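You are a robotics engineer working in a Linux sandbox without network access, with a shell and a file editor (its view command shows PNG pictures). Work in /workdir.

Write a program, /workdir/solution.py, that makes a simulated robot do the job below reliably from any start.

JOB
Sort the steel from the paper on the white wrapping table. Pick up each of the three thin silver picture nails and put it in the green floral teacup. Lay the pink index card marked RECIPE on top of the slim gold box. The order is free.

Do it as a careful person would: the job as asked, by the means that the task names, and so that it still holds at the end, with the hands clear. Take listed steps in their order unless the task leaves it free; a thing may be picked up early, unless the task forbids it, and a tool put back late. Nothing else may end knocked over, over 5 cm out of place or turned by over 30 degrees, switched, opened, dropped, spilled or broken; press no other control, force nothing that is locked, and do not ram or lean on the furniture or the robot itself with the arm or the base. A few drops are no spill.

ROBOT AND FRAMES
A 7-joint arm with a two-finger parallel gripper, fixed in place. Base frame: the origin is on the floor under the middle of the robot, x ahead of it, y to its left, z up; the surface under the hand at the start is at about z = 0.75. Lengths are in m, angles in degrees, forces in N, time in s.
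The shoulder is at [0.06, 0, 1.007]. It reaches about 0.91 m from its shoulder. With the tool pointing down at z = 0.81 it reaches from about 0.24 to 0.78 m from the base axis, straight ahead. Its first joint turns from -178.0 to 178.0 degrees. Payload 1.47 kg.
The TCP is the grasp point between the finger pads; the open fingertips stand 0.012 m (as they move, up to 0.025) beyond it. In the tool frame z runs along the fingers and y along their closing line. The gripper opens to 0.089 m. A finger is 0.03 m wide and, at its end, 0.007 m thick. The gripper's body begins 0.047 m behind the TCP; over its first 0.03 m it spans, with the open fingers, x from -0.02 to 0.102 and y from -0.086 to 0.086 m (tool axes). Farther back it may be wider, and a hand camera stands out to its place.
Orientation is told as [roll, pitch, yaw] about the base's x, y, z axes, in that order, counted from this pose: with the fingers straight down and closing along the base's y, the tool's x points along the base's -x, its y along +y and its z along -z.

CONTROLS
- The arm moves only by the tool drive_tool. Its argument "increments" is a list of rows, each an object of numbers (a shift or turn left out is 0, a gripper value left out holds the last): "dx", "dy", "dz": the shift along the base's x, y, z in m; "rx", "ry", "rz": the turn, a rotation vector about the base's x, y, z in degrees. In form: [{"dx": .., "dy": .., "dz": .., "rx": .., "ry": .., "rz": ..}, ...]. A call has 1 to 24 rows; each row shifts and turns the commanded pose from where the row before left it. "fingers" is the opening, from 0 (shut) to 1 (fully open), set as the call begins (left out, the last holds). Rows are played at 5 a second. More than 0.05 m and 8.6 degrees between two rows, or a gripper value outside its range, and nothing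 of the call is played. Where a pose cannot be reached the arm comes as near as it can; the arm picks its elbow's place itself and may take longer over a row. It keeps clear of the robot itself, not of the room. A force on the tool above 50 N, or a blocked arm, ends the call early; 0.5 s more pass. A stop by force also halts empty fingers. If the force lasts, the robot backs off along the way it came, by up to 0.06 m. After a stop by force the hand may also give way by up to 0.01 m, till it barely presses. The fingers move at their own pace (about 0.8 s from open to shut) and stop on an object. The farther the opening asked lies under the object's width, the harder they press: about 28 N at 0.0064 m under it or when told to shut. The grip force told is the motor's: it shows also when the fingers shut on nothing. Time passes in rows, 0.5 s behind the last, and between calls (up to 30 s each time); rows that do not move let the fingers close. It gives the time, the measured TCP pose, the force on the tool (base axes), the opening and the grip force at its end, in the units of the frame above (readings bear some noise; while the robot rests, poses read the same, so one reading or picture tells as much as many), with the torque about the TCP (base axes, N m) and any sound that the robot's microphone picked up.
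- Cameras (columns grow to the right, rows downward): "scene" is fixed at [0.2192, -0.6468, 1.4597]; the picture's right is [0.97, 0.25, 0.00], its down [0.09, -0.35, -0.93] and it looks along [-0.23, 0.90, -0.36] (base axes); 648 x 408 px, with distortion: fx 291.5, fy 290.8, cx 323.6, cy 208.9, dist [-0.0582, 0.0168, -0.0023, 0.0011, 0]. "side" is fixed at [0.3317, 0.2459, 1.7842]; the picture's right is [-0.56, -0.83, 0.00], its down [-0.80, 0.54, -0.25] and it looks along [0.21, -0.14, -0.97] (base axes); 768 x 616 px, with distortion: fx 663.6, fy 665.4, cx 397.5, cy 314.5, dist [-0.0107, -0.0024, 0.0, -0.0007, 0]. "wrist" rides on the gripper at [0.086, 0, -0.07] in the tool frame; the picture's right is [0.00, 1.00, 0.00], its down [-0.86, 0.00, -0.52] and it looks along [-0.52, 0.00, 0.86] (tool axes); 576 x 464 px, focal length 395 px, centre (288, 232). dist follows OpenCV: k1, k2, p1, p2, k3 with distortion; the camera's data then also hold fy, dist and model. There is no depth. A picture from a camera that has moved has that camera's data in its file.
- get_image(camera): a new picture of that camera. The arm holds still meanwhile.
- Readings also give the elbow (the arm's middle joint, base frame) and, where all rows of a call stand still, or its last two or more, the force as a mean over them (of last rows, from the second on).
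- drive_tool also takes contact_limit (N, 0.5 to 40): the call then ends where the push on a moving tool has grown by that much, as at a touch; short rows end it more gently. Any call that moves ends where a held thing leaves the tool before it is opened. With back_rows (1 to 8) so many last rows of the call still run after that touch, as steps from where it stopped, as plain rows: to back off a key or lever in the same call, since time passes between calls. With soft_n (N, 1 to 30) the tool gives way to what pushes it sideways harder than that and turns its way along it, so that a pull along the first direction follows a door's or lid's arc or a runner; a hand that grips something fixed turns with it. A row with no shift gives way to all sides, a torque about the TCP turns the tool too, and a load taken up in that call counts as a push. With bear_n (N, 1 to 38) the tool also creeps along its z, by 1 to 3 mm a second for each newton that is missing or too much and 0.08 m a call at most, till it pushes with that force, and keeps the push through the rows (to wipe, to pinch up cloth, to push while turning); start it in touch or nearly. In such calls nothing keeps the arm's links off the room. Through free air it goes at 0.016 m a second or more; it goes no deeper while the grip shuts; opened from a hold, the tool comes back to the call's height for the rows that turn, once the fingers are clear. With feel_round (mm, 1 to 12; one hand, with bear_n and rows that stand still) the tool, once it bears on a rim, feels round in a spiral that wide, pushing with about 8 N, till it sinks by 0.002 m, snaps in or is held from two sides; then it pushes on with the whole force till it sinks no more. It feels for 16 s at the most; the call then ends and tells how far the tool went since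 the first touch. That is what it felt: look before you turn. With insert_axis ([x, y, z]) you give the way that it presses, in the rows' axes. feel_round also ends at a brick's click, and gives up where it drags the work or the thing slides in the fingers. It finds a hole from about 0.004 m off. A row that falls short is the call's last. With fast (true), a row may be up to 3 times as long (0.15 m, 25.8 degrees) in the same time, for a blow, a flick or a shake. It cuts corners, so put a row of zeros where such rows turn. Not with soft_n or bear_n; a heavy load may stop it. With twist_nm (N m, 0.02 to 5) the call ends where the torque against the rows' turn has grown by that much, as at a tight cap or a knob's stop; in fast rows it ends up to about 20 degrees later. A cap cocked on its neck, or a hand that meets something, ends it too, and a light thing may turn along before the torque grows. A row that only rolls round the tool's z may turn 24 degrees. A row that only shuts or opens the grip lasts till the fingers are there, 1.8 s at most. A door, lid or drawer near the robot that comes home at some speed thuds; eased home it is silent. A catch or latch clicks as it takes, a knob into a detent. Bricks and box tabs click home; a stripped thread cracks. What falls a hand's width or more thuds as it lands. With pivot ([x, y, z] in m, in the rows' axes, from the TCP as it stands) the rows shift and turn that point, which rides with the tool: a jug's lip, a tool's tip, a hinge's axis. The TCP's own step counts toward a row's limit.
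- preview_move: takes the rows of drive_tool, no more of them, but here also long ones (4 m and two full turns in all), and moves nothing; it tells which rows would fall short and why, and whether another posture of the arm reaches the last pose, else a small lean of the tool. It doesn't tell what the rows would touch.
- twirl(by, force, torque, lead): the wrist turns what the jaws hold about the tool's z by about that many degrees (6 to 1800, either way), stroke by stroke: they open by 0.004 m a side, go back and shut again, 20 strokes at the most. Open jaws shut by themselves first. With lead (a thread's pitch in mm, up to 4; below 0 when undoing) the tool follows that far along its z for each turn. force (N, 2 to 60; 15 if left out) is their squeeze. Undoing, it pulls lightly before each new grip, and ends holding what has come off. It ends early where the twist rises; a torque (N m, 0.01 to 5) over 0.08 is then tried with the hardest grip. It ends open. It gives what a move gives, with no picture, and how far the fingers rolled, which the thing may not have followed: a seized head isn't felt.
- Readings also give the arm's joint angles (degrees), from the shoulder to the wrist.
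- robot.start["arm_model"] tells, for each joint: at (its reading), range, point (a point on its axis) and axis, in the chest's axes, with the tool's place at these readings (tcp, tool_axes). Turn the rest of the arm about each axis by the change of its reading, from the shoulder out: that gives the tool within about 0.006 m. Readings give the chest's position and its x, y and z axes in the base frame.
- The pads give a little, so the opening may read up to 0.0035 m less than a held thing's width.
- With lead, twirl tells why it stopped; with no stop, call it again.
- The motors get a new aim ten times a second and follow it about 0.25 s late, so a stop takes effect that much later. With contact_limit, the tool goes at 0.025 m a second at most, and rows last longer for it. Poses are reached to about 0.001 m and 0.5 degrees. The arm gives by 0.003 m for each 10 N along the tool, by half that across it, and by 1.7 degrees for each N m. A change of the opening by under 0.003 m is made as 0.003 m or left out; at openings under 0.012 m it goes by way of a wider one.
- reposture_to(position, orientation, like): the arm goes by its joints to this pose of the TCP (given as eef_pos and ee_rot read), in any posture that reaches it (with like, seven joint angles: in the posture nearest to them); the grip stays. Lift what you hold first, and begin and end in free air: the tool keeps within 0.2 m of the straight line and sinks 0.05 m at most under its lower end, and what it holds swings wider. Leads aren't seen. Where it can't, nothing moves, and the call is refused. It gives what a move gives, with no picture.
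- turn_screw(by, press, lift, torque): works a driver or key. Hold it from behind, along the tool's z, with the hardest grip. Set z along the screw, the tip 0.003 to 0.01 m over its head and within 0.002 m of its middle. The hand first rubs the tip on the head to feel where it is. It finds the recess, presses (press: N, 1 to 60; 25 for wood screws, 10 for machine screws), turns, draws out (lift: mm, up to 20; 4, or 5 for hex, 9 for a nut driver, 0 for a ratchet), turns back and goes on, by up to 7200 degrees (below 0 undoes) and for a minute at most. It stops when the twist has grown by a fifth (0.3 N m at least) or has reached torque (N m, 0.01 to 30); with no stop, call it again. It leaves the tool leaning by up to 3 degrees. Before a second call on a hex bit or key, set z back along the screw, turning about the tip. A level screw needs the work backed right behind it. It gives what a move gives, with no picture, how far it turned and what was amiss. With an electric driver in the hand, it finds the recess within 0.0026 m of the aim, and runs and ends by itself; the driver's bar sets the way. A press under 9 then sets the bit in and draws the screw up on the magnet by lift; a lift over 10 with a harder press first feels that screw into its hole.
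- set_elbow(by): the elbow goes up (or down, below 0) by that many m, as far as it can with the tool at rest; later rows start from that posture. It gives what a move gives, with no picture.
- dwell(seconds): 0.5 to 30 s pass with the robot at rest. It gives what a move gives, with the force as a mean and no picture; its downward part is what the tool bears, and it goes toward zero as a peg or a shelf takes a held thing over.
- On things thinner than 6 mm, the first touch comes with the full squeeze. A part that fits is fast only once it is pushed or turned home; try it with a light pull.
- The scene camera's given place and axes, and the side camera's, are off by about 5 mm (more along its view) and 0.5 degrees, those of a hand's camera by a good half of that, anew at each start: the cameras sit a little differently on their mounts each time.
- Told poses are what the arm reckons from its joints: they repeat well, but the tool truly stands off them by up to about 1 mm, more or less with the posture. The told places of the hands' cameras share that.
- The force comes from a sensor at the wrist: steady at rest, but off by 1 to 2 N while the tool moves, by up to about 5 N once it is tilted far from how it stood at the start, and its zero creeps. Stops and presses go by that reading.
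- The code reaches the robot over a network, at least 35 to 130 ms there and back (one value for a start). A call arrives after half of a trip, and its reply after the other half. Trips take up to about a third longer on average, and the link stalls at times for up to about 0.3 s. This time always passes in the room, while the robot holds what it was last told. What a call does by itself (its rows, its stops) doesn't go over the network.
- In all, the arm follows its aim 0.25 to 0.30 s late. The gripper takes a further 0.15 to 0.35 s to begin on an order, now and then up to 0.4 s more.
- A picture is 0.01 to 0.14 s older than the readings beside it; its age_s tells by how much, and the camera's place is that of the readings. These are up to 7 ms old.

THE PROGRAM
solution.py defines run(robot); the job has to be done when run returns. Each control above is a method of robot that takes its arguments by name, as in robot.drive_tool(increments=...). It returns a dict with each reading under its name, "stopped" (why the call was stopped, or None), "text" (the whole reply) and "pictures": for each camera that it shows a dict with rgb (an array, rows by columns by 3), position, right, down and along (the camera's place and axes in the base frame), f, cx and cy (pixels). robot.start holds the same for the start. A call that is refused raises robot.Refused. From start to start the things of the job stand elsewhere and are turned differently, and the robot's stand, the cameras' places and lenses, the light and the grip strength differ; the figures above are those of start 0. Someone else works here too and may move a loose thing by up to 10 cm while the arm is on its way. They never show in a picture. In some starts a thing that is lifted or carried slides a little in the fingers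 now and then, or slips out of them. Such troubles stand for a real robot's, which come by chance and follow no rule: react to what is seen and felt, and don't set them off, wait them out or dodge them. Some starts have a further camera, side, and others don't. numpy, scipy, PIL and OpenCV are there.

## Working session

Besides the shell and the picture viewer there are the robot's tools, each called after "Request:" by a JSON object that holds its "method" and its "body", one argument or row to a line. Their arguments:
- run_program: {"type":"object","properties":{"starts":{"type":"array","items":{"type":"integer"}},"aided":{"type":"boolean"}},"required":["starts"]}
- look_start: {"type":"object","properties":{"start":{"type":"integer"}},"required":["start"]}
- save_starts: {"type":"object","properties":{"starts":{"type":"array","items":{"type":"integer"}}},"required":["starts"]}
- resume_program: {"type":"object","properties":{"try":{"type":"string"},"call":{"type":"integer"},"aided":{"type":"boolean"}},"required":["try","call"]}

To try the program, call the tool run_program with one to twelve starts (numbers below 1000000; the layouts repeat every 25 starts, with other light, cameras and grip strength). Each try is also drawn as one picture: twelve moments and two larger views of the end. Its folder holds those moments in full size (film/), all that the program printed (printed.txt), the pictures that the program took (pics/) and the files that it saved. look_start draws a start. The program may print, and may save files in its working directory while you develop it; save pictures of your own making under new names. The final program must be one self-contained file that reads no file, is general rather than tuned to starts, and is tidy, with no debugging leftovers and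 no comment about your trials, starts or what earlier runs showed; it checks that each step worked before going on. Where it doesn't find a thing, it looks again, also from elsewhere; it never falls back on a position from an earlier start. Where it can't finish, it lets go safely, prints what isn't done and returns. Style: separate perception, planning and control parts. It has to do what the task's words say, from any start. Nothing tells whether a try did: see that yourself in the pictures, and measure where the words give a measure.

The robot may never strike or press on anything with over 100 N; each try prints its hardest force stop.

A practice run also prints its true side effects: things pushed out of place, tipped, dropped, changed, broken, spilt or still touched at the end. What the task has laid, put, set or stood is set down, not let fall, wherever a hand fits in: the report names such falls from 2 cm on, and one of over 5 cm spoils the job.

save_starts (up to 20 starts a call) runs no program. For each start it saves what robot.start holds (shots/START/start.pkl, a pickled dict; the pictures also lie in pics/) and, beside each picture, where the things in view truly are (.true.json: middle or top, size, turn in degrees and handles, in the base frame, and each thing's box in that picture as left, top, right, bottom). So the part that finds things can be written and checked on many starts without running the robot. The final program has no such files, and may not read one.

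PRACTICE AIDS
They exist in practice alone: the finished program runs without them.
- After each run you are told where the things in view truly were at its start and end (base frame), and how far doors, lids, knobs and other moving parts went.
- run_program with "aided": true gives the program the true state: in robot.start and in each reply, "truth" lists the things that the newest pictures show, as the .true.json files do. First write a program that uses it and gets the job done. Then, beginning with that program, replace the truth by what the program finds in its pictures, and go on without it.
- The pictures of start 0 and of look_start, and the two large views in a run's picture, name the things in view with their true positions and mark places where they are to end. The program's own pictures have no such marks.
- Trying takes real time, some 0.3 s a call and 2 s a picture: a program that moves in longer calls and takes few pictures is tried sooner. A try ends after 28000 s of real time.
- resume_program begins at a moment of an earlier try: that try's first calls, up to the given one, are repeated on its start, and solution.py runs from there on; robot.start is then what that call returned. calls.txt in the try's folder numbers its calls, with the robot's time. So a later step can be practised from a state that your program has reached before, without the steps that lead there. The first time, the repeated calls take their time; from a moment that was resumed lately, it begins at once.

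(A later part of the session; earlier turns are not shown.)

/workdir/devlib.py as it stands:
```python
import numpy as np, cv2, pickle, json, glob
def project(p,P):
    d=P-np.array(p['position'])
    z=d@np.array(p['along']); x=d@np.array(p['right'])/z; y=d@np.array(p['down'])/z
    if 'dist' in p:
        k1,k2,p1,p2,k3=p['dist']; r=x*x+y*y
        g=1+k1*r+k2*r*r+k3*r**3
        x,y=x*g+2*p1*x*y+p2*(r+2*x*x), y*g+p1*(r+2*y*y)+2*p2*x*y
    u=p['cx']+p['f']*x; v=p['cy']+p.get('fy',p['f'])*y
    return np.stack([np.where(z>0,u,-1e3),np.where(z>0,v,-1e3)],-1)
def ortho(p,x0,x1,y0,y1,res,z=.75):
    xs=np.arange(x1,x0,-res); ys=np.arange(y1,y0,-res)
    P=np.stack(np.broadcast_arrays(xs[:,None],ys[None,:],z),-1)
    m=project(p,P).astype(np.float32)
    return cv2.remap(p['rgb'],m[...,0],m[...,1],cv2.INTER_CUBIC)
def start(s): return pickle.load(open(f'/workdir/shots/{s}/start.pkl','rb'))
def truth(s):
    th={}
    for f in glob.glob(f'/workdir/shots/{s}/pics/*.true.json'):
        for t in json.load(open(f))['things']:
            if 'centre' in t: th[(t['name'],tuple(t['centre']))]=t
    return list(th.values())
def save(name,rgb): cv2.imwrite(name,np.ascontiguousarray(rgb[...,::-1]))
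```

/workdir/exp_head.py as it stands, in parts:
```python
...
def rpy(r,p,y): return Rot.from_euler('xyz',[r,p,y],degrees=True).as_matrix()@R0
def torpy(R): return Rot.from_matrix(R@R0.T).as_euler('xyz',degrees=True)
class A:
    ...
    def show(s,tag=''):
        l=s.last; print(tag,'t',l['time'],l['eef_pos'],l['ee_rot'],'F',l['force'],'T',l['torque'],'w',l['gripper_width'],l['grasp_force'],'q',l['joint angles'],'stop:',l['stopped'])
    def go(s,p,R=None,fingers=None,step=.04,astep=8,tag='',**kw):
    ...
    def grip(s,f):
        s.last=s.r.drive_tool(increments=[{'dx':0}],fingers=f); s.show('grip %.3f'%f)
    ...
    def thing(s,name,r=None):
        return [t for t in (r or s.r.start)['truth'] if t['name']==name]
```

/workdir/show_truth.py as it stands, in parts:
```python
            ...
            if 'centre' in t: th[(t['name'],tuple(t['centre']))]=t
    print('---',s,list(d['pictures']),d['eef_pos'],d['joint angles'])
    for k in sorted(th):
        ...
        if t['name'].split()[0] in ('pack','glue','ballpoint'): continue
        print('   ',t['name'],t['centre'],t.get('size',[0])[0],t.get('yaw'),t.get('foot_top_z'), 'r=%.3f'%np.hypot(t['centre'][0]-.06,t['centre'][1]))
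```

Request:
{"method": "run_program", "body": {
  "starts": [10],
  "aided": true
}}

```text
start 10: the program ran to its end; ended at 48 s after 42 calls; force stops 0; side effects: none; picture: runs/004_start10/film.png
truly, at the start (base frame, m): picture nail middle [0.451, 0.523, 0.752], turned -171.0 degrees; floral teacup middle [0.287, 0.137, 0.778], turned -16.0 degrees; picture nail middle [0.221, 0.356, 0.752], turned -63.0 degrees; picture nail middle [0.576, 0.35, 0.752], turned 154.0 degrees; index card middle [0.407, 0.432, 0.751], turned 176.0 degrees; slim gold box middle [0.745, 0.143, 0.758], turned -54.0 degrees; wooden gift tag middle [0.55, 0.45, 0.752], turned -90.0 degrees; wooden gift tag middle [0.55, 0.51, 0.752], turned -84.0 degrees; leather key fob middle [0.54, 0.58, 0.752], turned -95.0 degrees
truly, at the end (base frame, m): picture nail middle [0.451, 0.523, 0.752], turned -171.0 degrees; floral teacup middle [0.287, 0.137, 0.778], turned -16.0 degrees; picture nail middle [0.221, 0.356, 0.752], turned -63.0 degrees; picture nail middle [0.576, 0.35, 0.752], turned 154.0 degrees; index card middle [0.407, 0.432, 0.751], turned 176.0 degrees; slim gold box middle [0.745, 0.143, 0.758], turned -54.0 degrees; wooden gift tag middle [0.55, 0.45, 0.752], turned -90.0 degrees; wooden gift tag middle [0.55, 0.51, 0.752], turned -84.0 degrees; leather key fob middle [0.54, 0.58, 0.752], turned -95.0 degrees; badge blank middle [0.5, 0.67, 0.753], turned -180.0 degrees; badge blank middle [0.575, 0.66, 0.753], turned -150.0 degrees; wooden gift tag middle [0.66, 0.48, 0.752], turned -78.0 degrees; leather key fob middle [0.65, 0.58, 0.752], turned -95.0 degrees
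, 0.7999] [0.0, 0.0, -0.1] F [-0.2, -0.1, -0.3] T [0.01, -0.03, 0.0] w 0.0 22.2 q [83.7, -19.7, -87.4, 149.5, -34.4, 36.6, -154.7] stop: None
touch ->[0.42  0.    0.755] t 31.7 [0.4201, 0.0003, 0.7744] [0.0, 0.0, -0.1] F [-0.8, -0.1, 2.4] T [-0.03, 0.0, 0.0] w 0.0 22.5 q [97.4, -18.8, -102.4, 149.6, -36.9, 31.6, -153.0] stop: stopped in row 7: the force on the tool changed by as much as was asked; the commanded pose now lies on the row's line, as far along as the tool got
time: 31.7
eef_pos: [0.4201, 0.0003, 0.7744]
ee_rot: [0.0, 0.0, -0.1]
force: [-0.8, -0.1, 2.4]
torque: [-0.03, 0.0, 0.0]
gripper_width: 0.0
grasp_force: 22.5
joint angles: [97.4, -18.8, -102.4, 149.6, -36.9, 31.6, -153.0]
elbow: [0.124, -0.098, 1.2809]
joints allow a turn about the tool's z of: [350.0, -40.0]
chest position: [-0.0, 0.0, 1.0069]
chest axes: [[1.0, 0.0, 0.0], [0.0, 1.0, 0.0], [0.0, 0.0, 1.0]]
stopped in row 7: the force on the tool changed by as much as was asked; the commanded pose now lies on the row's line, as far along as the tool got
dwell t 32.8 [0.42, 0.0002, 0.7744] [0.0, 0.0, -0.1] F [0.0, 0.3, 0.5] T [-0.02, -0.02, 0.01] w 0.0 22.6 q [97.4, -18.8, -102.4, 149.7, -36.9, 31.6, -153.0] stop: None
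 ->[0.42 0.   0.9 ] t 34.5 [0.4194, 0.0001, 0.9005] [0.1, -0.1, 0.1] F [0.1, -0.2, 0.1] T [0.04, 0.0, 0.0] w 0.0888 0.0 q [63.1, -32.7, -59.7, 143.6, -32.9, 58.8, -153.7] stop: None
 ->[0.327 0.137 0.86 ] t 36.2 [0.327, 0.137, 0.8591] [-0.1, 0.0, 0.0] F [0.0, 0.3, -0.3] T [-0.04, 0.01, 0.0] w 0.0888 0.0 q [69.8, -32.1, -44.5, 158.1, -29.3, 50.0, -130.2] stop: None
 ->[0.357 0.137 0.88 ] t 37.7 [0.3574, 0.1368, 0.8803] [0.1, 25.1, 0.1] F [-0.4, -0.4, 0.0] T [0.05, -0.1, -0.04] w 0.0888 0.1 q [91.1, -4.0, -71.3, 132.3, 5.1, 72.6, -161.9] stop: None
 ->[0.407 0.432 0.9  ] t 40.8 [0.4071, 0.4316, 0.9011] [-0.2, -0.1, -0.2] F [-0.2, -0.1, 0.0] T [0.02, -0.03, 0.0] w 0.0888 0.1 q [97.2, 30.4, -54.8, 101.7, 27.5, 62.6, -146.8] stop: None
 ->[0.17 0.45 0.83] t 43.0 [0.1694, 0.4497, 0.8293] [0.2, 0.1, -0.1] F [-0.2, -0.1, 0.3] T [0.02, -0.05, 0.0] w 0.0888 0.0 q [131.4, 18.6, -56.1, 128.3, 22.9, 43.2, -120.2] stop: None
 ->[0.14 0.45 0.8 ] t 45.8 [0.1406, 0.4507, 0.7994] [0.0, -30.0, 0.2] F [-0.1, 0.8, -0.2] T [-0.1, 0.0, -0.05] w 0.0888 0.1 q [135.8, 22.2, -46.2, 131.6, -24.6, 36.1, -68.1] stop: None
 ->[0.25 0.45 0.9 ] t 48.0 [0.2487, 0.4505, 0.8997] [-0.1, -0.1, -0.1] F [-0.3, -0.1, 0.2] T [0.02, -0.04, 0.0] w 0.0888 0.1 q [107.0, 10.4, -41.3, 118.9, 8.3, 53.6, -118.7] stop: None
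```

```bash
cd /workdir; grep -E "^(touch|dwell)" runs/004_start10/printed.txt | cut -c1-170; cat >> devlib.py <<'E'
def load(run,name): 
    r=pickle.load(open(glob.glob(f'/workdir/runs/{run:03d}_*')[0]+f'/{name}.pkl','rb')); return r
def pic(run,name): 
    return list(load(run,name)['pictures'].values())[0]
def sheet(ims,cols,name,labels=None):
    H=max(i.shape[0] for i in ims); W=max(i.shape[1] for i in ims)
    out=np.zeros((H*((len(ims)+cols-1)//cols),W*cols,3),np.uint8)
    for k,i in enumerate(ims):
        r,c=divmod(k,cols); out[r*H:r*H+i.shape[0],c*W:c*W+i.shape[1]]=i if i.ndim==3 else i[...,None]
        if labels: cv2.putText(out,str(labels[k]),(c*W+4,r*H+16),0,.55,(255,255,0),2)
    save(name,out)
E
python3 -c "
from devlib import *
n=['s1','s2','cup1','cup2','card0','edge0','edge1','f15','f0']
sheet([pic(4,x+'_wrist')['rgb'] for x in n],3,'view/a.jpg',n)
sheet([cv2.resize(pic(4,x+'_scene')['rgb'][:260,250:600],None,fx=1.6,fy=1.6) for x in ['f100','f30','f0']],3,'view/b.jpg')
"
```

```text
touch ->[0.42  0.    0.755] t 12.1 [0.4202, -0.0006, 0.7625] [0.1, 0.1, -0.1] F [-0.5, 0.3, 1.1] T [-0.09, -0.03, -0.01] w 0.0888 0.1 q [113.2, -12.7, -117.6, 150.6, -26.
dwell t 13.2 [0.4202, -0.0006, 0.7625] [0.1, 0.1, -0.1] F [-0.5, 0.5, 0.9] T [-0.09, -0.04, -0.01] w 0.0888 0.0 q [113.1, -12.7, -117.5, 150.6, -26.4, 25.9, -160.8] stop:
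touch ->[0.42  0.    0.755] t 17.8 [0.4194, -0.0002, 0.7726] [0.1, 0.1, -0.2] F [-0.6, 0.3, 1.8] T [-0.08, -0.01, -0.01] w 0.0532 0.2 q [100.6, -15.5, -105.3, 150.3, -31.
dwell t 18.9 [0.4194, -0.0003, 0.7726] [0.1, 0.0, -0.2] F [-0.3, 0.6, 1.6] T [-0.07, -0.04, -0.01] w 0.0528 0.5 q [100.5, -15.4, -105.3, 150.3, -31.5, 29.3, -157.0] stop:
touch ->[0.42  0.    0.755] t 22.4 [0.4196, 0.0003, 0.7751] [0.0, 0.0, 0.3] F [-0.7, 0.1, 1.2] T [-0.05, -0.01, -0.01] w 0.0268 0.2 q [98.1, -16.3, -102.8, 150.1, -32.8, 
dwell t 23.5 [0.4196, 0.0002, 0.7752] [0.0, 0.0, 0.3] F [-0.6, 0.3, 0.7] T [-0.04, -0.05, 0.0] w 0.0268 0.0 q [98.1, -16.3, -102.8, 150.1, -32.8, 30.3, -156.4] stop: None
touch ->[0.42  0.    0.755] t 27.0 [0.4206, -0.0003, 0.7754] [0.0, 0.1, -0.1] F [-0.2, -0.1, 0.7] T [-0.01, 0.02, 0.0] w 0.0127 0.0 q [97.8, -17.5, -102.7, 149.7, -34.7, 
dwell t 28.1 [0.4206, -0.0003, 0.7754] [0.0, 0.0, -0.1] F [0.1, 0.0, 0.4] T [0.0, 0.03, 0.0] w 0.0127 0.1 q [97.8, -17.5, -102.7, 149.8, -34.7, 31.0, -154.7] stop: None
touch ->[0.42  0.    0.755] t 31.7 [0.4201, 0.0003, 0.7744] [0.0, 0.0, -0.1] F [-0.8, -0.1, 2.4] T [-0.03, 0.0, 0.0] w 0.0 22.5 q [97.4, -18.8, -102.4, 149.6, -36.9, 31.6
dwell t 32.8 [0.42, 0.0002, 0.7744] [0.0, 0.0, -0.1] F [0.0, 0.3, 0.5] T [-0.02, -0.02, 0.01] w 0.0 22.6 q [97.4, -18.8, -102.4, 149.7, -36.9, 31.6, -153.0] stop: None
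```

View /workdir/view/a.jpg

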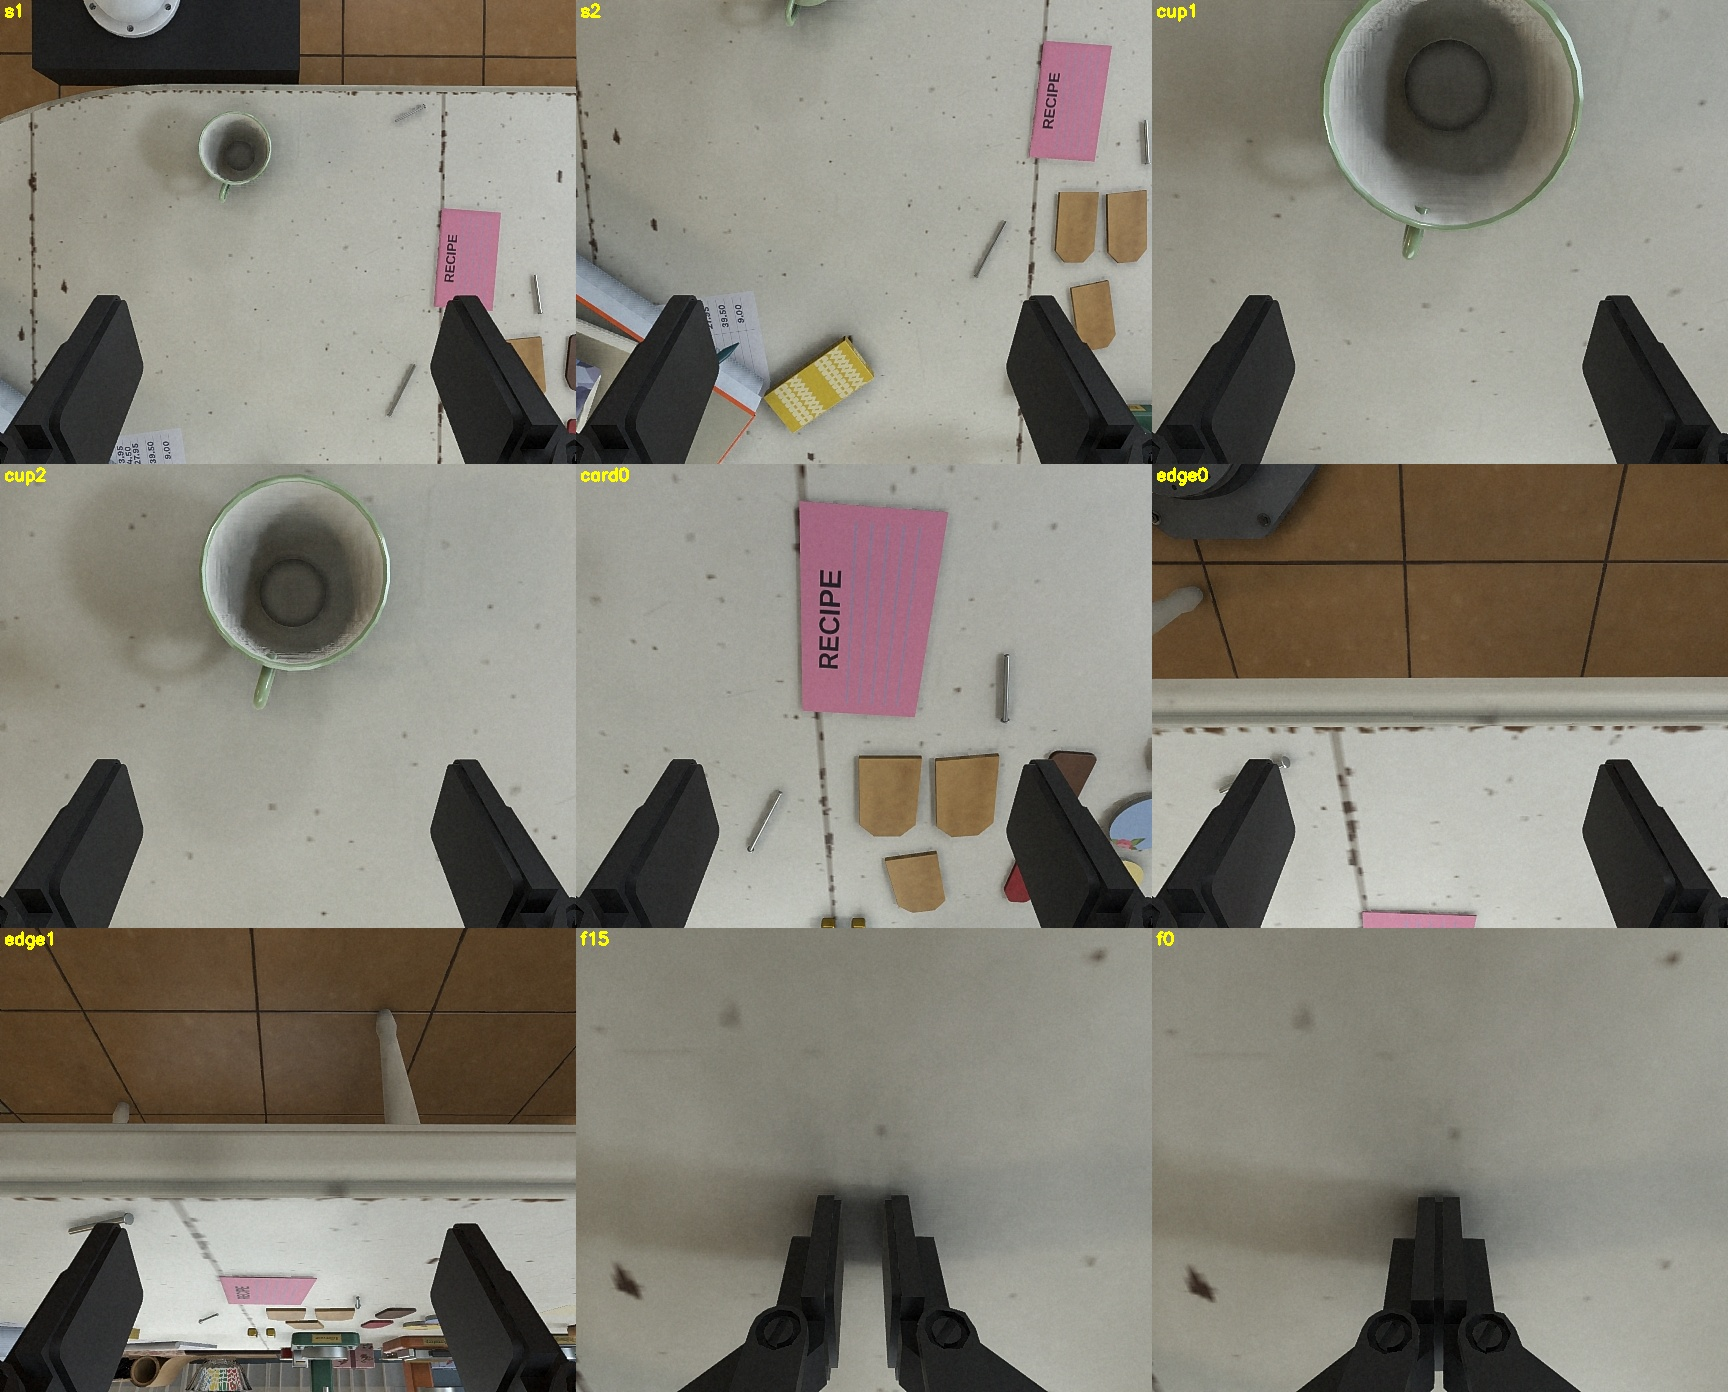

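View /workdir/view/b.jpg

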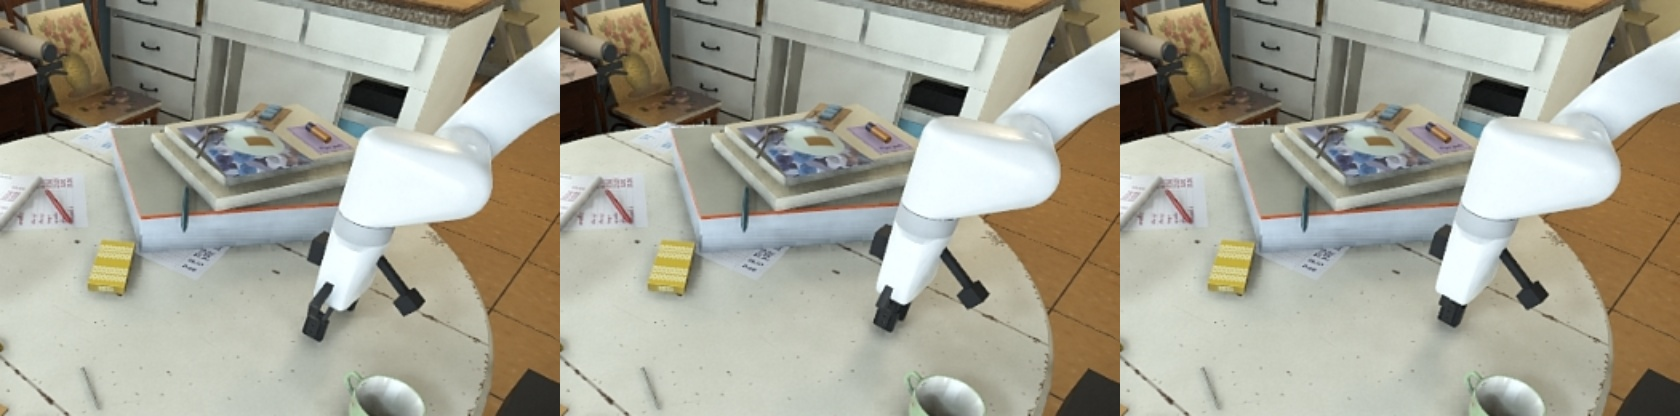

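```bash
cd /workdir
cat > kin.py <<'E'
class Kin:
    def __init__(s,start):
        m=start['arm_model']; c=np.array(start['chest position']); C=np.array(start['chest axes']).T
        s.at=np.radians(m['at']); s.lim=np.radians(m['range'])
        s.pt=np.array(m['point'])@C.T+c; s.ax=np.array(m['axis'])@C.T; s.ax/=np.linalg.norm(s.ax,axis=1)[:,None]
        s.tcp=np.array(start['eef_pos']); s.R=rpy(*start['ee_rot'])
    def fk(s,q):
        R=np.eye(3); t=np.zeros(3); P=[];X=[]
        for i in range(7):
            P.append(R@s.pt[i]+t); X.append(R@s.ax[i])
            r=cv2.Rodrigues(s.ax[i]*(q[i]-s.at[i]))[0]
            t=t+R@(s.pt[i]-r@s.pt[i]); R=R@r
        return R@s.tcp+t,R@s.R,np.array(P),np.array(X)
    def ik(s,p,R,q,n=80,w3=0):
        q=np.array(q,float)
        for k in range(n):
            t,Q,P,X=s.fk(q)
            e=np.r_[p-t,.3*cv2.Rodrigues(R@Q.T)[0].ravel()]
            J=np.vstack([np.cross(X,t-P).T,.3*X.T])
            Ji=J.T@np.linalg.inv(J@J.T+1e-4*np.eye(6))
            d=Ji@e
            mid=s.lim.mean(1); half=(s.lim[:,1]-s.lim[:,0])/2
            g=-((q-mid)/half)**5*.3; g[2]-=w3*q[2]
            if k<n-15: d+=(np.eye(7)-Ji@J)@g
            d*=min(1,.4/np.abs(d).max())
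            q=np.clip(q+d,s.lim[:,0],s.lim[:,1])
        return q,np.linalg.norm(e)
def level(heading,pitch,side):
    """tool z toward heading, pitched down; camera on the left (side=1) or right"""
    h,p=np.radians([heading,pitch])
    z=np.array([np.cos(h)*np.cos(p),np.sin(h)*np.cos(p),-np.sin(p)]); x=side*np.array([-np.sin(h),np.cos(h),0])
    return np.column_stack([x,np.cross(z,x),z])
E
cat exp_head.py kin.py > k_all.py; python3 -c "
from k_all import *; from devlib import *
np.set_printoptions(precision=3,suppress=True,linewidth=200)
K=Kin(start(10))
for q in ([135.8, 22.2, -46.2, 131.6, -24.6, 36.1, -68.1],[21.6, 44.7, -11.6, 25.5, 17.2, 132.5, -159.2]): print(K.fk(np.radians(q))[0])
rng=np.random.default_rng(0)
for p,R,n in [([.18,.45,.751],level(0,0,1),'edge L'),([.18,.45,.751],level(0,0,-1),'edge R'),([.18,-.35,.751],level(0,0,1),'edge L-'),([.70,.15,.82],level(-54,28,1),'box L'),([.70,.15,.82],level(-54,28,-1),'box R'),([.70,-.25,.82],level(-54,28,1),'box18 L'),([.70,-.25,.82],level(-54,28,-1),'box18 R')]:
    print(n); seen=[]
    for k in range(40):
        q0=rng.uniform(K.lim[:,0],K.lim[:,1]); q0[0]=np.arctan2(p[1],p[0]); q0[2]=0; q0[1]=0.3; q0[3]=1.7
        q,e=K.ik(np.array(p),R,q0,w3=.1)
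        if e<1e-3 and all(np.abs(q-s).max()>.3 for s in seen):
            seen.append(q); P=K.fk(q)[2]; print('  ',np.degrees(q).round(),'elbow',P[3],'wrist',P[4])
"
```

```text
[0.141 0.45  0.799]
[0.536 0.2   1.114]
edge L
   [ 99.  56.   9. 107. -79. 101.  75.] elbow [0.012 0.268 1.126] wrist [-0.067  0.43   0.824]
   [ 140.  113.  -72.   65. -175.  -70. -153.] elbow [-0.109  0.209  0.879] wrist [-0.067  0.518  0.717]
   [ 115.   89.  -15.   70.  118.  -86. -116.] elbow [-0.052  0.272  0.963] wrist [-0.067  0.483  0.683]
   [ -47. -100.  132.   66.  155.  -73. -135.] elbow [-0.102  0.234  0.919] wrist [-0.067  0.504  0.698]
   [-14. -94. 120. 113.  -4.  53.  33.] elbow [-0.211  0.113  0.96 ] wrist [-0.067  0.386  0.792]
edge R
   [  40.  116.   69.  113.  167.  159. -160.] elbow [0.224 0.201 0.862] wrist [-0.067  0.379  0.777]
   [ 100.   56.    7.  107.  -78.  100. -106.] elbow [0.006 0.267 1.127] wrist [-0.067  0.43   0.824]
   [116.  89. -17.  70. 120. -85.  64.] elbow [-0.056  0.27   0.961] wrist [-0.067  0.484  0.683]
   [ 140.  115.  -77.   64. -169.  -71.   23.] elbow [-0.107  0.205  0.871] wrist [-0.067  0.52   0.721]
edge L-
   [-123.   79.   13.  101. -121.  -79.  -84.] elbow [-0.093 -0.255  1.01 ] wrist [-0.067 -0.359  0.676]
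   [ -29.  117.  -58.  131. -159.  169.  160.] elbow [ 0.256 -0.16   0.85 ] wrist [-0.067 -0.279  0.777]
   [-100.   50.  -10.  125.   74.   99.   93.] elbow [ 0.006 -0.251  1.157] wrist [-0.067 -0.346  0.827]
   [  31.  -95. -137.   96. -158.  -61.  -55.] elbow [-0.171 -0.178  0.945] wrist [-0.067 -0.394  0.689]
   [-162.  111.   63.   95.  169.  -59.  -27.] elbow [-0.177 -0.128  0.881] wrist [-0.067 -0.418  0.717]
   [   9.  -77. -129.  131.   20.   51.  129.] elbow [-0.223 -0.086  1.038] wrist [-0.067 -0.303  0.81 ]
box L
   [ 30.  48.  -1.  87. -73.  66.  40.] elbow [0.278 0.127 1.165] wrist [0.538 0.273 0.979]
box R
   [ 80.  92. -79.  90.  32.  44. 165.] elbow [0.163 0.279 0.985] wrist [0.507 0.291 0.919]
   [  26.   48.    5.   87.  -76.   69. -140.] elbow [0.285 0.116 1.164] wrist [0.539 0.274 0.979]
box18 L
   [ 30.  74. -58.  77. 168. -16. 175.] elbow [0.334 0.105 1.06 ] wrist [ 0.635 -0.032  0.942]
   [ 38.  71. -64. 111.  -4. -11. -12.] elbow [0.315 0.136 1.08 ] wrist [ 0.507 -0.112  0.922]
   [   7.   58.  -13.   89.   80.  -39. -125.] elbow [0.335 0.021 1.119] wrist [ 0.59  -0.025  0.881]
   [ -11.   39.   -4.  101. -111.   36.   49.] elbow [ 0.281 -0.047  1.201] wrist [ 0.547 -0.125  0.987]
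   [  34.   80.  -79.   87. -111.  -18.  101.] elbow [0.329 0.12  1.048] wrist [ 0.604 -0.094  1.002]
box18 R
   [  5.  58. -11.  89.  80. -40.  54.] elbow [0.335 0.016 1.119] wrist [ 0.591 -0.024  0.881]
   [  -6.   40.  -11.  101. -109.   33. -130.] elbow [ 0.285 -0.032  1.2  ] wrist [ 0.549 -0.124  0.988]
   [ 37.  74. -56. 102.  68.  -8. 100.] elbow [0.317 0.141 1.059] wrist [ 0.541 -0.053  0.87 ]
   [  33.   79.  -77.   85. -118.  -17.  -72.] elbow [0.33  0.117 1.051] wrist [ 0.611 -0.087  1.   ]/workdir/k_all.py:60: RuntimeWarning: divide by zero encountered in scalar divide
  d*=min(1,.4/np.abs(d).max())
```

```bash
cd /workdir
cat > exp_2.py <<'E'
def down(h): return rpy(0,0,h+180)   # camera toward heading h
def run(robot):
    a=A(robot); K=Kin(robot.start)
    def T(name,cam='side'):
        r=robot.get_image(camera=cam); t=[t for t in r['truth'] if t['name']==name]
        print('   TRUE',[(x['centre'],x.get('yaw'),x.get('tilt'),x.get('foot_top_z')) for x in t]); return t[0] if t else None
    def rep(p,R,like):
        q,e=K.ik(np.array(p),R,np.radians(like),w3=.1)
        a.last=robot.reposture_to(position=list(map(float,p)),orientation=list(map(float,torpy(R))),like=list(np.degrees(q))); a.show('rep')
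    c=a.thing('index card')[0]['centre']; box=np.array(a.thing('slim gold box')[0]['centre'])
    S=robot.start['pictures']['scene']; print(S['position'],S['along'])
    p=[.38,.5,1.12]
    rep(p,down(90),[50,0,0,90,0,90,0]); a.pic('g90',('scene','side'))
    a.go(p,down(0)); a.pic('g0',('scene','side'))
    a.grip(0); a.pic('g0c',('scene','side'))
    a.go([c[0],c[1],.80],down(90),fingers=.6)
    a.go([c[0],c[1],.765],contact_limit=3,step=.005)
    T('index card')
    a.go(a.p,down(30),bear_n=5,tag='turn'); T('index card')
    a.go(a.p+[-.1,0,0],down(94),bear_n=5,step=.015,tag='drag'); t=T('index card')
    a.go(a.p+[.207-t['centre'][0],.02,0],down(94+180-t['yaw']%360),bear_n=5,step=.015,tag='drag'); t=T('index card')
    a.go(a.p+[0,0,.07]); a.pic('over'); t=T('index card')
    c=t['centre']
    a.go([.10,c[1],.85],level(0,45,1),fingers=.35)
    a.go([.08,c[1],.80],level(0,0,1))
    a.go([.08,c[1],.751],level(0,0,1)); a.pic('pre',('wrist','scene','side'))
    near=c[0]-.0635
    a.go([near,c[1],.751],level(0,0,1),contact_limit=3); a.pic('in',('wrist','scene'))
    a.grip(0); a.pic('shut',('wrist','scene')); T('index card')
    a.go(a.p+[0,0,.05]);a.pic('up',('wrist','scene')); T('index card')
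    a.go([.35,.45,.88],level(-20,15,1)); T('index card')
    u=np.array([np.cos(np.radians(-54)),np.sin(np.radians(-54)),0])
    far=box+u*.054; far[2]=.767
    R=level(-54,28,1); p=far-R[:,2]*.127
    a.go(p+[0,0,.04],R); T('index card'); a.pic('box0',('wrist','scene','side'))
    a.go(p+[0,0,.002],R,step=.01,contact_limit=3); T('index card'); a.pic('box1',('wrist','scene','side'))
    for f in (.3,.6,1):
        a.grip(f); T('index card'); a.pic('open%d'%(f*10),('wrist','scene'))
    a.go(a.p-u*.04,step=.01); T('index card'); T('slim gold box')
    a.go(a.p+[0,0,.1]); a.pic('end',('wrist','scene','side'))
E
cat exp_head.py kin.py exp_2.py > solution.py
```

```text
(no output)
```

Request:
{"method": "run_program", "body": {
  "starts": [10],
  "aided": true
}}

```text
start 10: the program ran to its end; ended at 55 s after 69 calls; force stops 0; side effects: none; picture: runs/005_start10/film.png
truly, at the start (base frame, m): picture nail middle [0.451, 0.523, 0.752], turned -171.0 degrees; floral teacup middle [0.287, 0.137, 0.778], turned -16.0 degrees; picture nail middle [0.221, 0.356, 0.752], turned -63.0 degrees; picture nail middle [0.576, 0.35, 0.752], turned 154.0 degrees; index card middle [0.407, 0.432, 0.751], turned 176.0 degrees; slim gold box middle [0.745, 0.143, 0.758], turned -54.0 degrees; wooden gift tag middle [0.55, 0.45, 0.752], turned -90.0 degrees; wooden gift tag middle [0.55, 0.51, 0.752], turned -84.0 degrees; leather key fob middle [0.54, 0.58, 0.752], turned -95.0 degrees
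truly, at the end (base frame, m): picture nail middle [0.451, 0.523, 0.752], turned -171.0 degrees; floral teacup middle [0.287, 0.137, 0.778], turned -16.0 degrees; picture nail middle [0.221, 0.356, 0.752], turned -63.0 degrees; picture nail middle [0.576, 0.35, 0.752], turned 154.0 degrees; index card middle [0.436, 0.349, 0.751], turned 175.0 degrees; slim gold box middle [0.745, 0.143, 0.758], turned -54.0 degrees; ballpoint pen middle [0.701, 0.016, 0.833], turned -52.0 degrees; sleeve of brass eyelets middle [0.74, 0.395, 0.756], turned 180.0 degrees; sleeve of brass eyelets middle [0.74, 0.425, 0.756], turned 180.0 degrees; invoice middle [0.71, -0.025, 0.75], its own corners [[0.765, 0.084, 0.75], [0.627, 0.064, 0.75], [0.655, -0.134, 0.75], [0.793, -0.114, 0.75]], 100% lying open; wooden gift tag middle [0.66, 0.48, 0.752], turned -78.0 degrees; wooden gift tag middle [0.55, 0.45, 0.752], turned -90.0 degrees; eyelet press ram middle [0.83, 0.52, 0.922], slid to -0.0 (shut 0.0, open 0.042); ballpoint pen middle [0.96, 0.08, 0.756], turned -20.0 degrees; wooden gift tag middle [0.55, 0.51, 0.752], turned -84.0 degrees; pack of paper napkins middle [0.712, -0.151, 0.889], turned -115.0 degrees
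truly, parts that move: eyelet press ram slides from 0 (shut) to 42 (open) mm: -0 at the start, -0 to -0 on the way, -0 at the end
he commanded pose now lies on the row's line, as far along as the tool got
grip 0.000 t 34.8 [0.1582, 0.3486, 0.7509] [90.0, -0.5, -90.1] F [-0.2, 1.8, 0.4] T [0.0, 0.07, -0.29] w 0.0 23.1 q [99.2, 50.9, 13.9, 123.4, -72.8, 102.2, 86.6] stop: None
   TRUE [([0.436, 0.349, 0.751], 175.0, 0, [0.75, 0.752])]
 ->[0.1582 0.3486 0.8009] t 36.2 [0.1584, 0.3482, 0.8005] [90.0, -0.6, -90.0] F [-0.2, 2.0, 0.3] T [0.0, 0.06, -0.34] w 0.0 22.2 q [98.1, 41.5, 15.6, 128.9, -71.8, 103.1, 82.7] stop: None
   TRUE [([0.436, 0.349, 0.751], 175.0, 0, [0.75, 0.752])]
 ->[0.35 0.45 0.88] t 38.4 [0.3502, 0.4513, 0.8804] [74.9, -0.2, -110.0] F [-1.0, 1.6, -0.3] T [-0.08, -0.06, -0.19] w 0.0 22.4 q [76.5, 35.0, 7.0, 105.6, -73.6, 88.9, 52.2] stop: None
   TRUE [([0.436, 0.349, 0.751], 175.0, 0, [0.75, 0.752])]
 ->[0.7108 0.19   0.8666] t 42.3 [0.7104, 0.1905, 0.8668] [62.0, 0.4, -143.9] F [-0.1, 0.7, -0.2] T [-0.07, -0.01, -0.09] w 0.0 22.7 q [38.0, 48.4, -7.5, 79.1, -63.8, 67.8, 31.8] stop: None
   TRUE [([0.436, 0.349, 0.751], 175.0, 0, [0.75, 0.752])]
 ->[0.7108 0.19   0.8286] t 45.7 [0.711, 0.1888, 0.8288] [62.1, -0.1, -143.9] F [-0.1, 0.9, -0.5] T [-0.12, -0.03, -0.11] w 0.0 22.6 q [37.9, 52.6, -7.8, 78.0, -64.3, 66.5, 34.2] stop: None
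   TRUE [([0.436, 0.349, 0.751], 175.0, 0, [0.75, 0.752])]
grip 0.300 t 47.3 [0.7112, 0.1884, 0.8292] [62.1, -0.1, -143.9] F [0.2, 1.1, -0.3] T [-0.11, 0.0, -0.15] w 0.0268 0.1 q [37.9, 52.6, -7.9, 78.0, -64.3, 66.5, 34.2] stop: None
   TRUE [([0.436, 0.349, 0.751], 175.0, 0, [0.75, 0.752])]
grip 0.600 t 49.1 [0.7116, 0.189, 0.8292] [62.1, -0.1, -144.2] F [-0.3, 1.1, -0.3] T [-0.12, -0.03, -0.1] w 0.0528 0.0 q [37.8, 52.9, -7.8, 77.3, -64.0, 66.9, 34.0] stop: None
   TRUE [([0.436, 0.349, 0.751], 175.0, 0, [0.75, 0.752])]
grip 1.000 t 51.0 [0.7116, 0.189, 0.8292] [62.1, -0.1, -144.2] F [-0.3, 1.1, -0.4] T [-0.13, -0.04, -0.1] w 0.0888 0.0 q [37.8, 52.9, -7.8, 77.3, -64.0, 66.9, 34.0] stop: None
   TRUE [([0.436, 0.349, 0.751], 175.0, 0, [0.75, 0.752])]
 ->[0.6881 0.2214 0.8292] t 52.8 [0.6879, 0.2214, 0.8287] [62.1, -0.1, -144.2] F [-0.2, 1.0, 0.0] T [-0.08, -0.01, -0.1] w 0.0888 0.0 q [41.1, 52.7, -6.7, 77.4, -62.6, 70.3, 35.3] stop: None
   TRUE [([0.436, 0.349, 0.751], 175.0, 0, [0.75, 0.752])]
   TRUE [([0.745, 0.143, 0.758], -54.0, 0, [0.75, 0.766])]
 ->[0.6879 0.2214 0.9287] t 54.4 [0.6874, 0.2218, 0.929] [62.1, 0.0, -144.1] F [-0.2, 0.8, -0.2] T [-0.08, -0.02, -0.08] w 0.0888 0.2 q [41.6, 43.0, -6.6, 78.3, -61.0, 74.6, 27.2] stop: None
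```

```bash
cd /workdir; head -24 runs/005_start10/printed.txt | sed 's/q \[[^]]*\]//' | cut -c1-260; python3 -c "
from devlib import *
n=['g90_scene','g0_scene','g0c_scene','pre_scene','in_wrist','box1_scene']
sheet([pic(5,x)['rgb'] for x in n],3,'view/a.jpg',n)
"
```

```text
[0.2219 0.6481 1.2985] [ 0.5164 -0.5099 -0.688 ]
rep t 2.6 [0.38, 0.5, 1.1211] [0.1, 0.1, -90.2] F [-0.8, -0.4, 1.1] T [0.03, -0.11, 0.01] w 0.0888 0.0  stop: None
 ->[0.38 0.5  1.12] t 5.9 [0.3799, 0.5003, 1.1185] [-0.1, -0.1, -179.8] F [0.0, 0.0, 0.0] T [0.01, 0.0, 0.01] w 0.0888 0.1  stop: None
grip 0.000 t 8.2 [0.3799, 0.5003, 1.1184] [-0.1, -0.1, -179.6] F [0.0, 0.1, 0.0] T [-0.01, 0.0, 0.0] w 0.0 22.5  stop: None
 ->[0.407 0.432 0.8  ] t 11.4 [0.4069, 0.432, 0.8013] [0.0, -0.1, -89.9] F [-0.2, 0.6, 0.2] T [-0.07, -0.04, 0.01] w 0.0536 0.1  stop: None
 ->[0.407 0.432 0.765] t 13.7 [0.4073, 0.4314, 0.7722] [0.0, -0.2, -90.1] F [-0.6, -0.4, 1.3] T [0.01, -0.07, -0.01] w 0.0536 0.0  stop: stopped in row 8: the force on the tool changed by as much as was asked; the commanded pose now lies on the row's line, as 
   TRUE [([0.436, 0.349, 0.751], 175.0, 0, [0.75, 0.752])]
turn ->[0.4073 0.4314 0.7722] t 16.0 [0.4085, 0.4324, 0.7721] [0.0, 0.3, -150.2] F [0.9, -0.7, 6.3] T [-0.07, 0.09, 0.08] w 0.054 1.3  stop: None
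   TRUE [([0.436, 0.349, 0.751], 175.0, 0, [0.75, 0.752])]
drag ->[0.3085 0.4324 0.7721] t 18.6 [0.3086, 0.4318, 0.7721] [0.2, -0.2, -86.2] F [2.1, -0.1, 5.5] T [0.02, -0.04, -0.07] w 0.054 1.4  stop: None
   TRUE [([0.436, 0.349, 0.751], 175.0, 0, [0.75, 0.752])]
drag ->[0.0796 0.4518 0.7721] t 22.5 [0.0794, 0.4524, 0.7634] [-0.3, 0.0, -81.0] F [0.2, -0.1, 0.1] T [0.01, 0.02, 0.01] w 0.0536 0.0  stop: None
   TRUE [([0.436, 0.349, 0.751], 175.0, 0, [0.75, 0.752])]
 ->[0.0794 0.4524 0.8334] t 23.8 [0.0789, 0.4522, 0.8335] [-0.3, 0.1, -81.0] F [0.2, 0.0, 0.1] T [0.01, 0.02, 0.0] w 0.0536 0.1  stop: None
   TRUE [([0.436, 0.349, 0.751], 175.0, 0, [0.75, 0.752])]
 ->[0.1   0.349 0.85 ] t 25.8 [0.0998, 0.3497, 0.8504] [45.1, -0.1, -89.9] F [-0.5, 0.9, 0.5] T [-0.09, 0.02, -0.09] w 0.0308 0.0  stop: None
 ->[0.08  0.349 0.8  ] t 27.6 [0.0797, 0.3486, 0.8001] [90.1, 0.4, -90.1] F [-0.2, 2.2, 0.5] T [0.0, 0.08, -0.35] w 0.0308 0.0  stop: None
 ->[0.08  0.349 0.751] t 28.7 [0.0799, 0.3492, 0.7503] [90.1, -0.4, -90.1] F [-0.4, 2.0, 0.6] T [-0.01, 0.09, -0.31] w 0.0308 0.0  stop: None
 ->[0.3725 0.349  0.751 ] t 33.1 [0.158, 0.3481, 0.7498] [90.0, -0.5, -90.1] F [-1.1, 1.5, 0.9] T [0.0, 0.11, -0.3] w 0.0308 0.1  stop: stopped in row 3: the force on the tool changed by as much as was asked; the commanded pose now lies on the row's line, as f
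grip 0.000 t 34.8 [0.1582, 0.3486, 0.7509] [90.0, -0.5, -90.1] F [-0.2, 1.8, 0.4] T [0.0, 0.07, -0.29] w 0.0 23.1  stop: None
   TRUE [([0.436, 0.349, 0.751], 175.0, 0, [0.75, 0.752])]
 ->[0.1582 0.3486 0.8009] t 36.2 [0.1584, 0.3482, 0.8005] [90.0, -0.6, -90.0] F [-0.2, 2.0, 0.3] T [0.0, 0.06, -0.34] w 0.0 22.2  stop: None
   TRUE [([0.436, 0.349, 0.751], 175.0, 0, [0.75, 0.752])]
 ->[0.35 0.45 0.88] t 38.4 [0.3502, 0.4513, 0.8804] [74.9, -0.2, -110.0] F [-1.0, 1.6, -0.3] T [-0.08, -0.06, -0.19] w 0.0 22.4  stop: None
```

View /workdir/view/a.jpg

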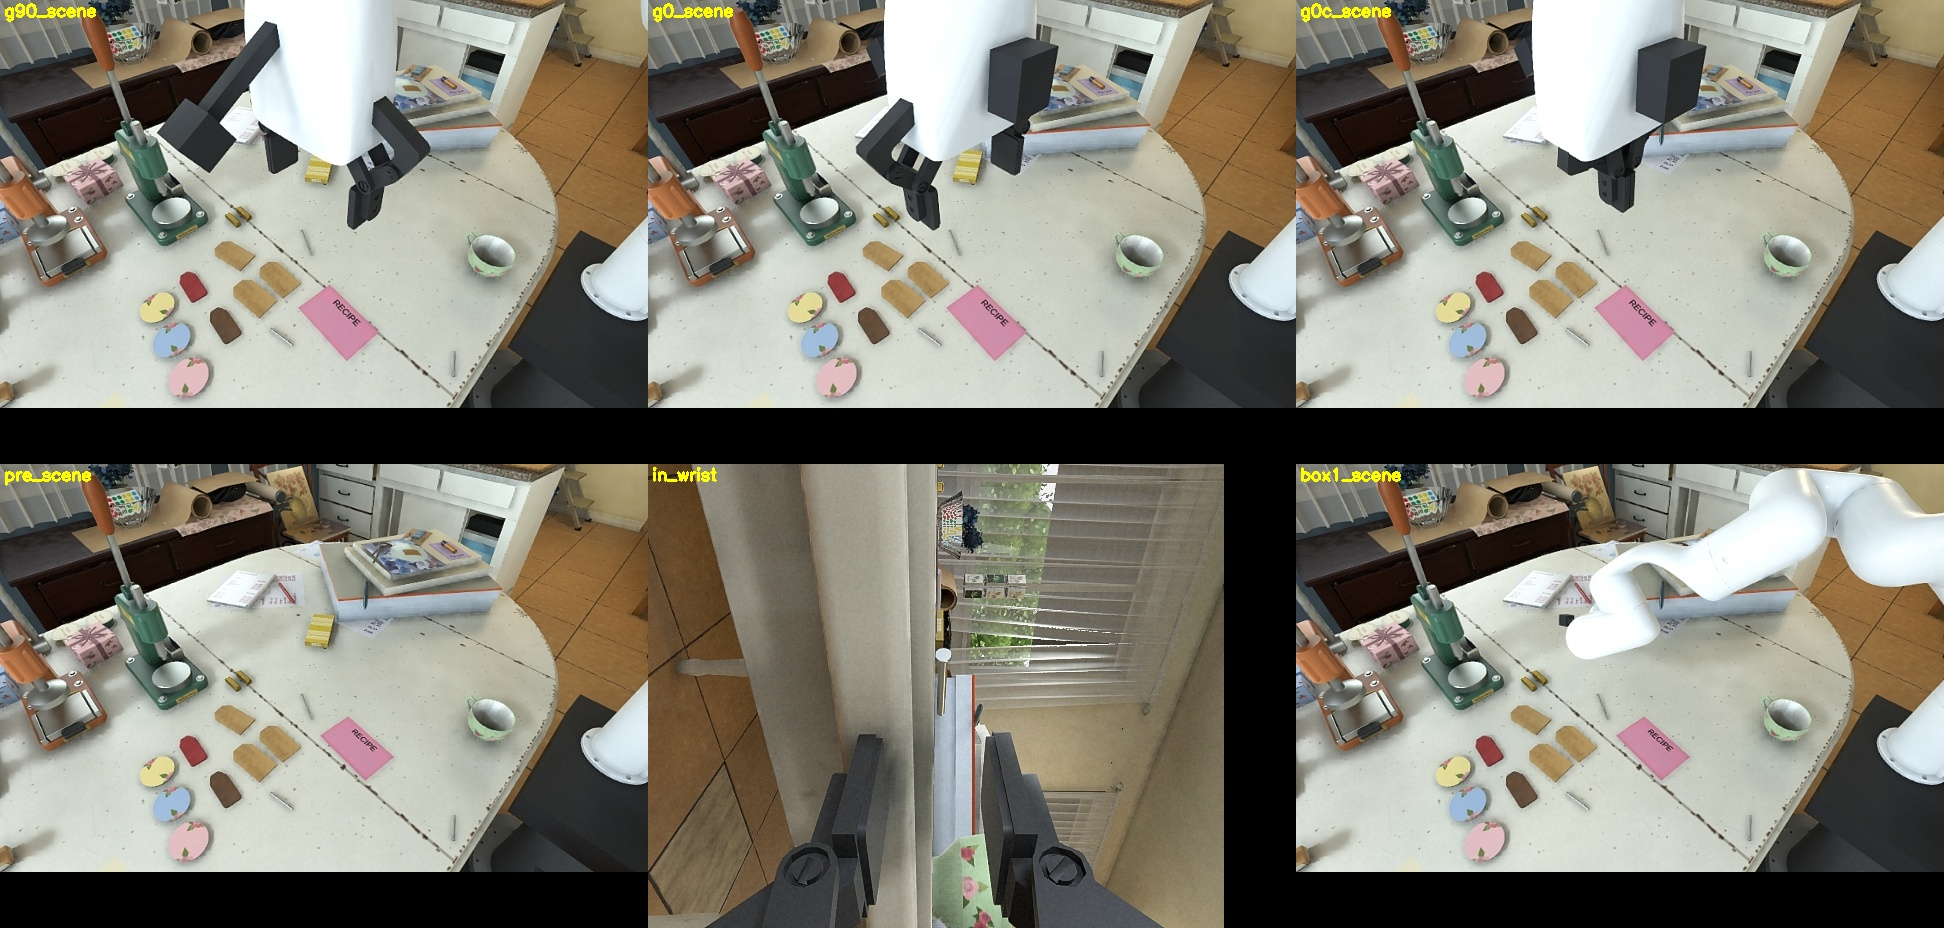

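```bash
cd /workdir
python3 - <<'E'
from k_all import *; from devlib import *
ims=[]
def boxlines(lo,hi):
    import itertools
    C=np.array(list(itertools.product(*zip(lo,hi))))
    return [(C[i],C[j]) for i in range(8) for j in range(i) if (C[i]!=C[j]).sum()==1]
for n in ('g90','g0','g0c'):
    r=load(5,n+'_scene'); p=r['pictures']['scene']; R=rpy(*r['ee_rot']); t=np.array(r['eef_pos'])
    im=cv2.resize(p['rgb'],None,fx=2,fy=2,interpolation=cv2.INTER_CUBIC)
    for lo,hi,col in [((-.02,-.045,-.077),(.02,.045,-.047),(255,0,0)),((-.037,-.05,-.15),(.037,.05,-.11),(0,200,0)),((-.06,-.02,-.13),(-.03,.02,-.09),(0,128,255)),((.07,-.015,-.095),(.11,.015,-.06),(255,255,0))]:
        for a,b in boxlines(lo,hi):
            uv=project(p,np.array([a,b])@R.T+t)*2
            cv2.line(im,tuple(uv[0].astype(int)),tuple(uv[1].astype(int)),col,1)
    ims.append(im[:500,260:900])
sheet(ims,3,'view/a.jpg')
s=open('exp_2.py').read()
s=s.replace("""    a.go([c[0],c[1],.765],contact""","""    c=T('index card')['centre']; a.go([c[0],c[1],.80])
    a.go([c[0],c[1],.765],contact""")
s=s.replace("""a.pic('g90',('scene','side'))
    a.go(p,down(0)); a.pic('g0',('scene','side'))
    a.grip(0); a.pic('g0c',('scene','side'))""","")
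s=s.replace("a.go(a.p+[.207-t['centre'][0],.02,0]","a.go(a.p+[.205-t['centre'][0],.45-t['centre'][1],0]").replace("a.go(a.p+[-.1,0,0]","a.go(a.p+[-.1,0.08,0]")
open('exp_2.py','w').write(s)
s=open('exp_head.py').read()
s=s.replace("'stop:',l['stopped'])","(l['stopped'] or '')[:60])").replace("'q',l['joint angles']","'q',np.round(l['joint angles']).astype(int).tolist()").replace(",'T',l['torque']","")
open('exp_head.py','w').write(s)
E
cat exp_head.py kin.py exp_2.py > solution.py
```

```text
Traceback (most recent call last):
  File "<stdin>", line 8, in <module>
KeyError: 'ee_rot'
```

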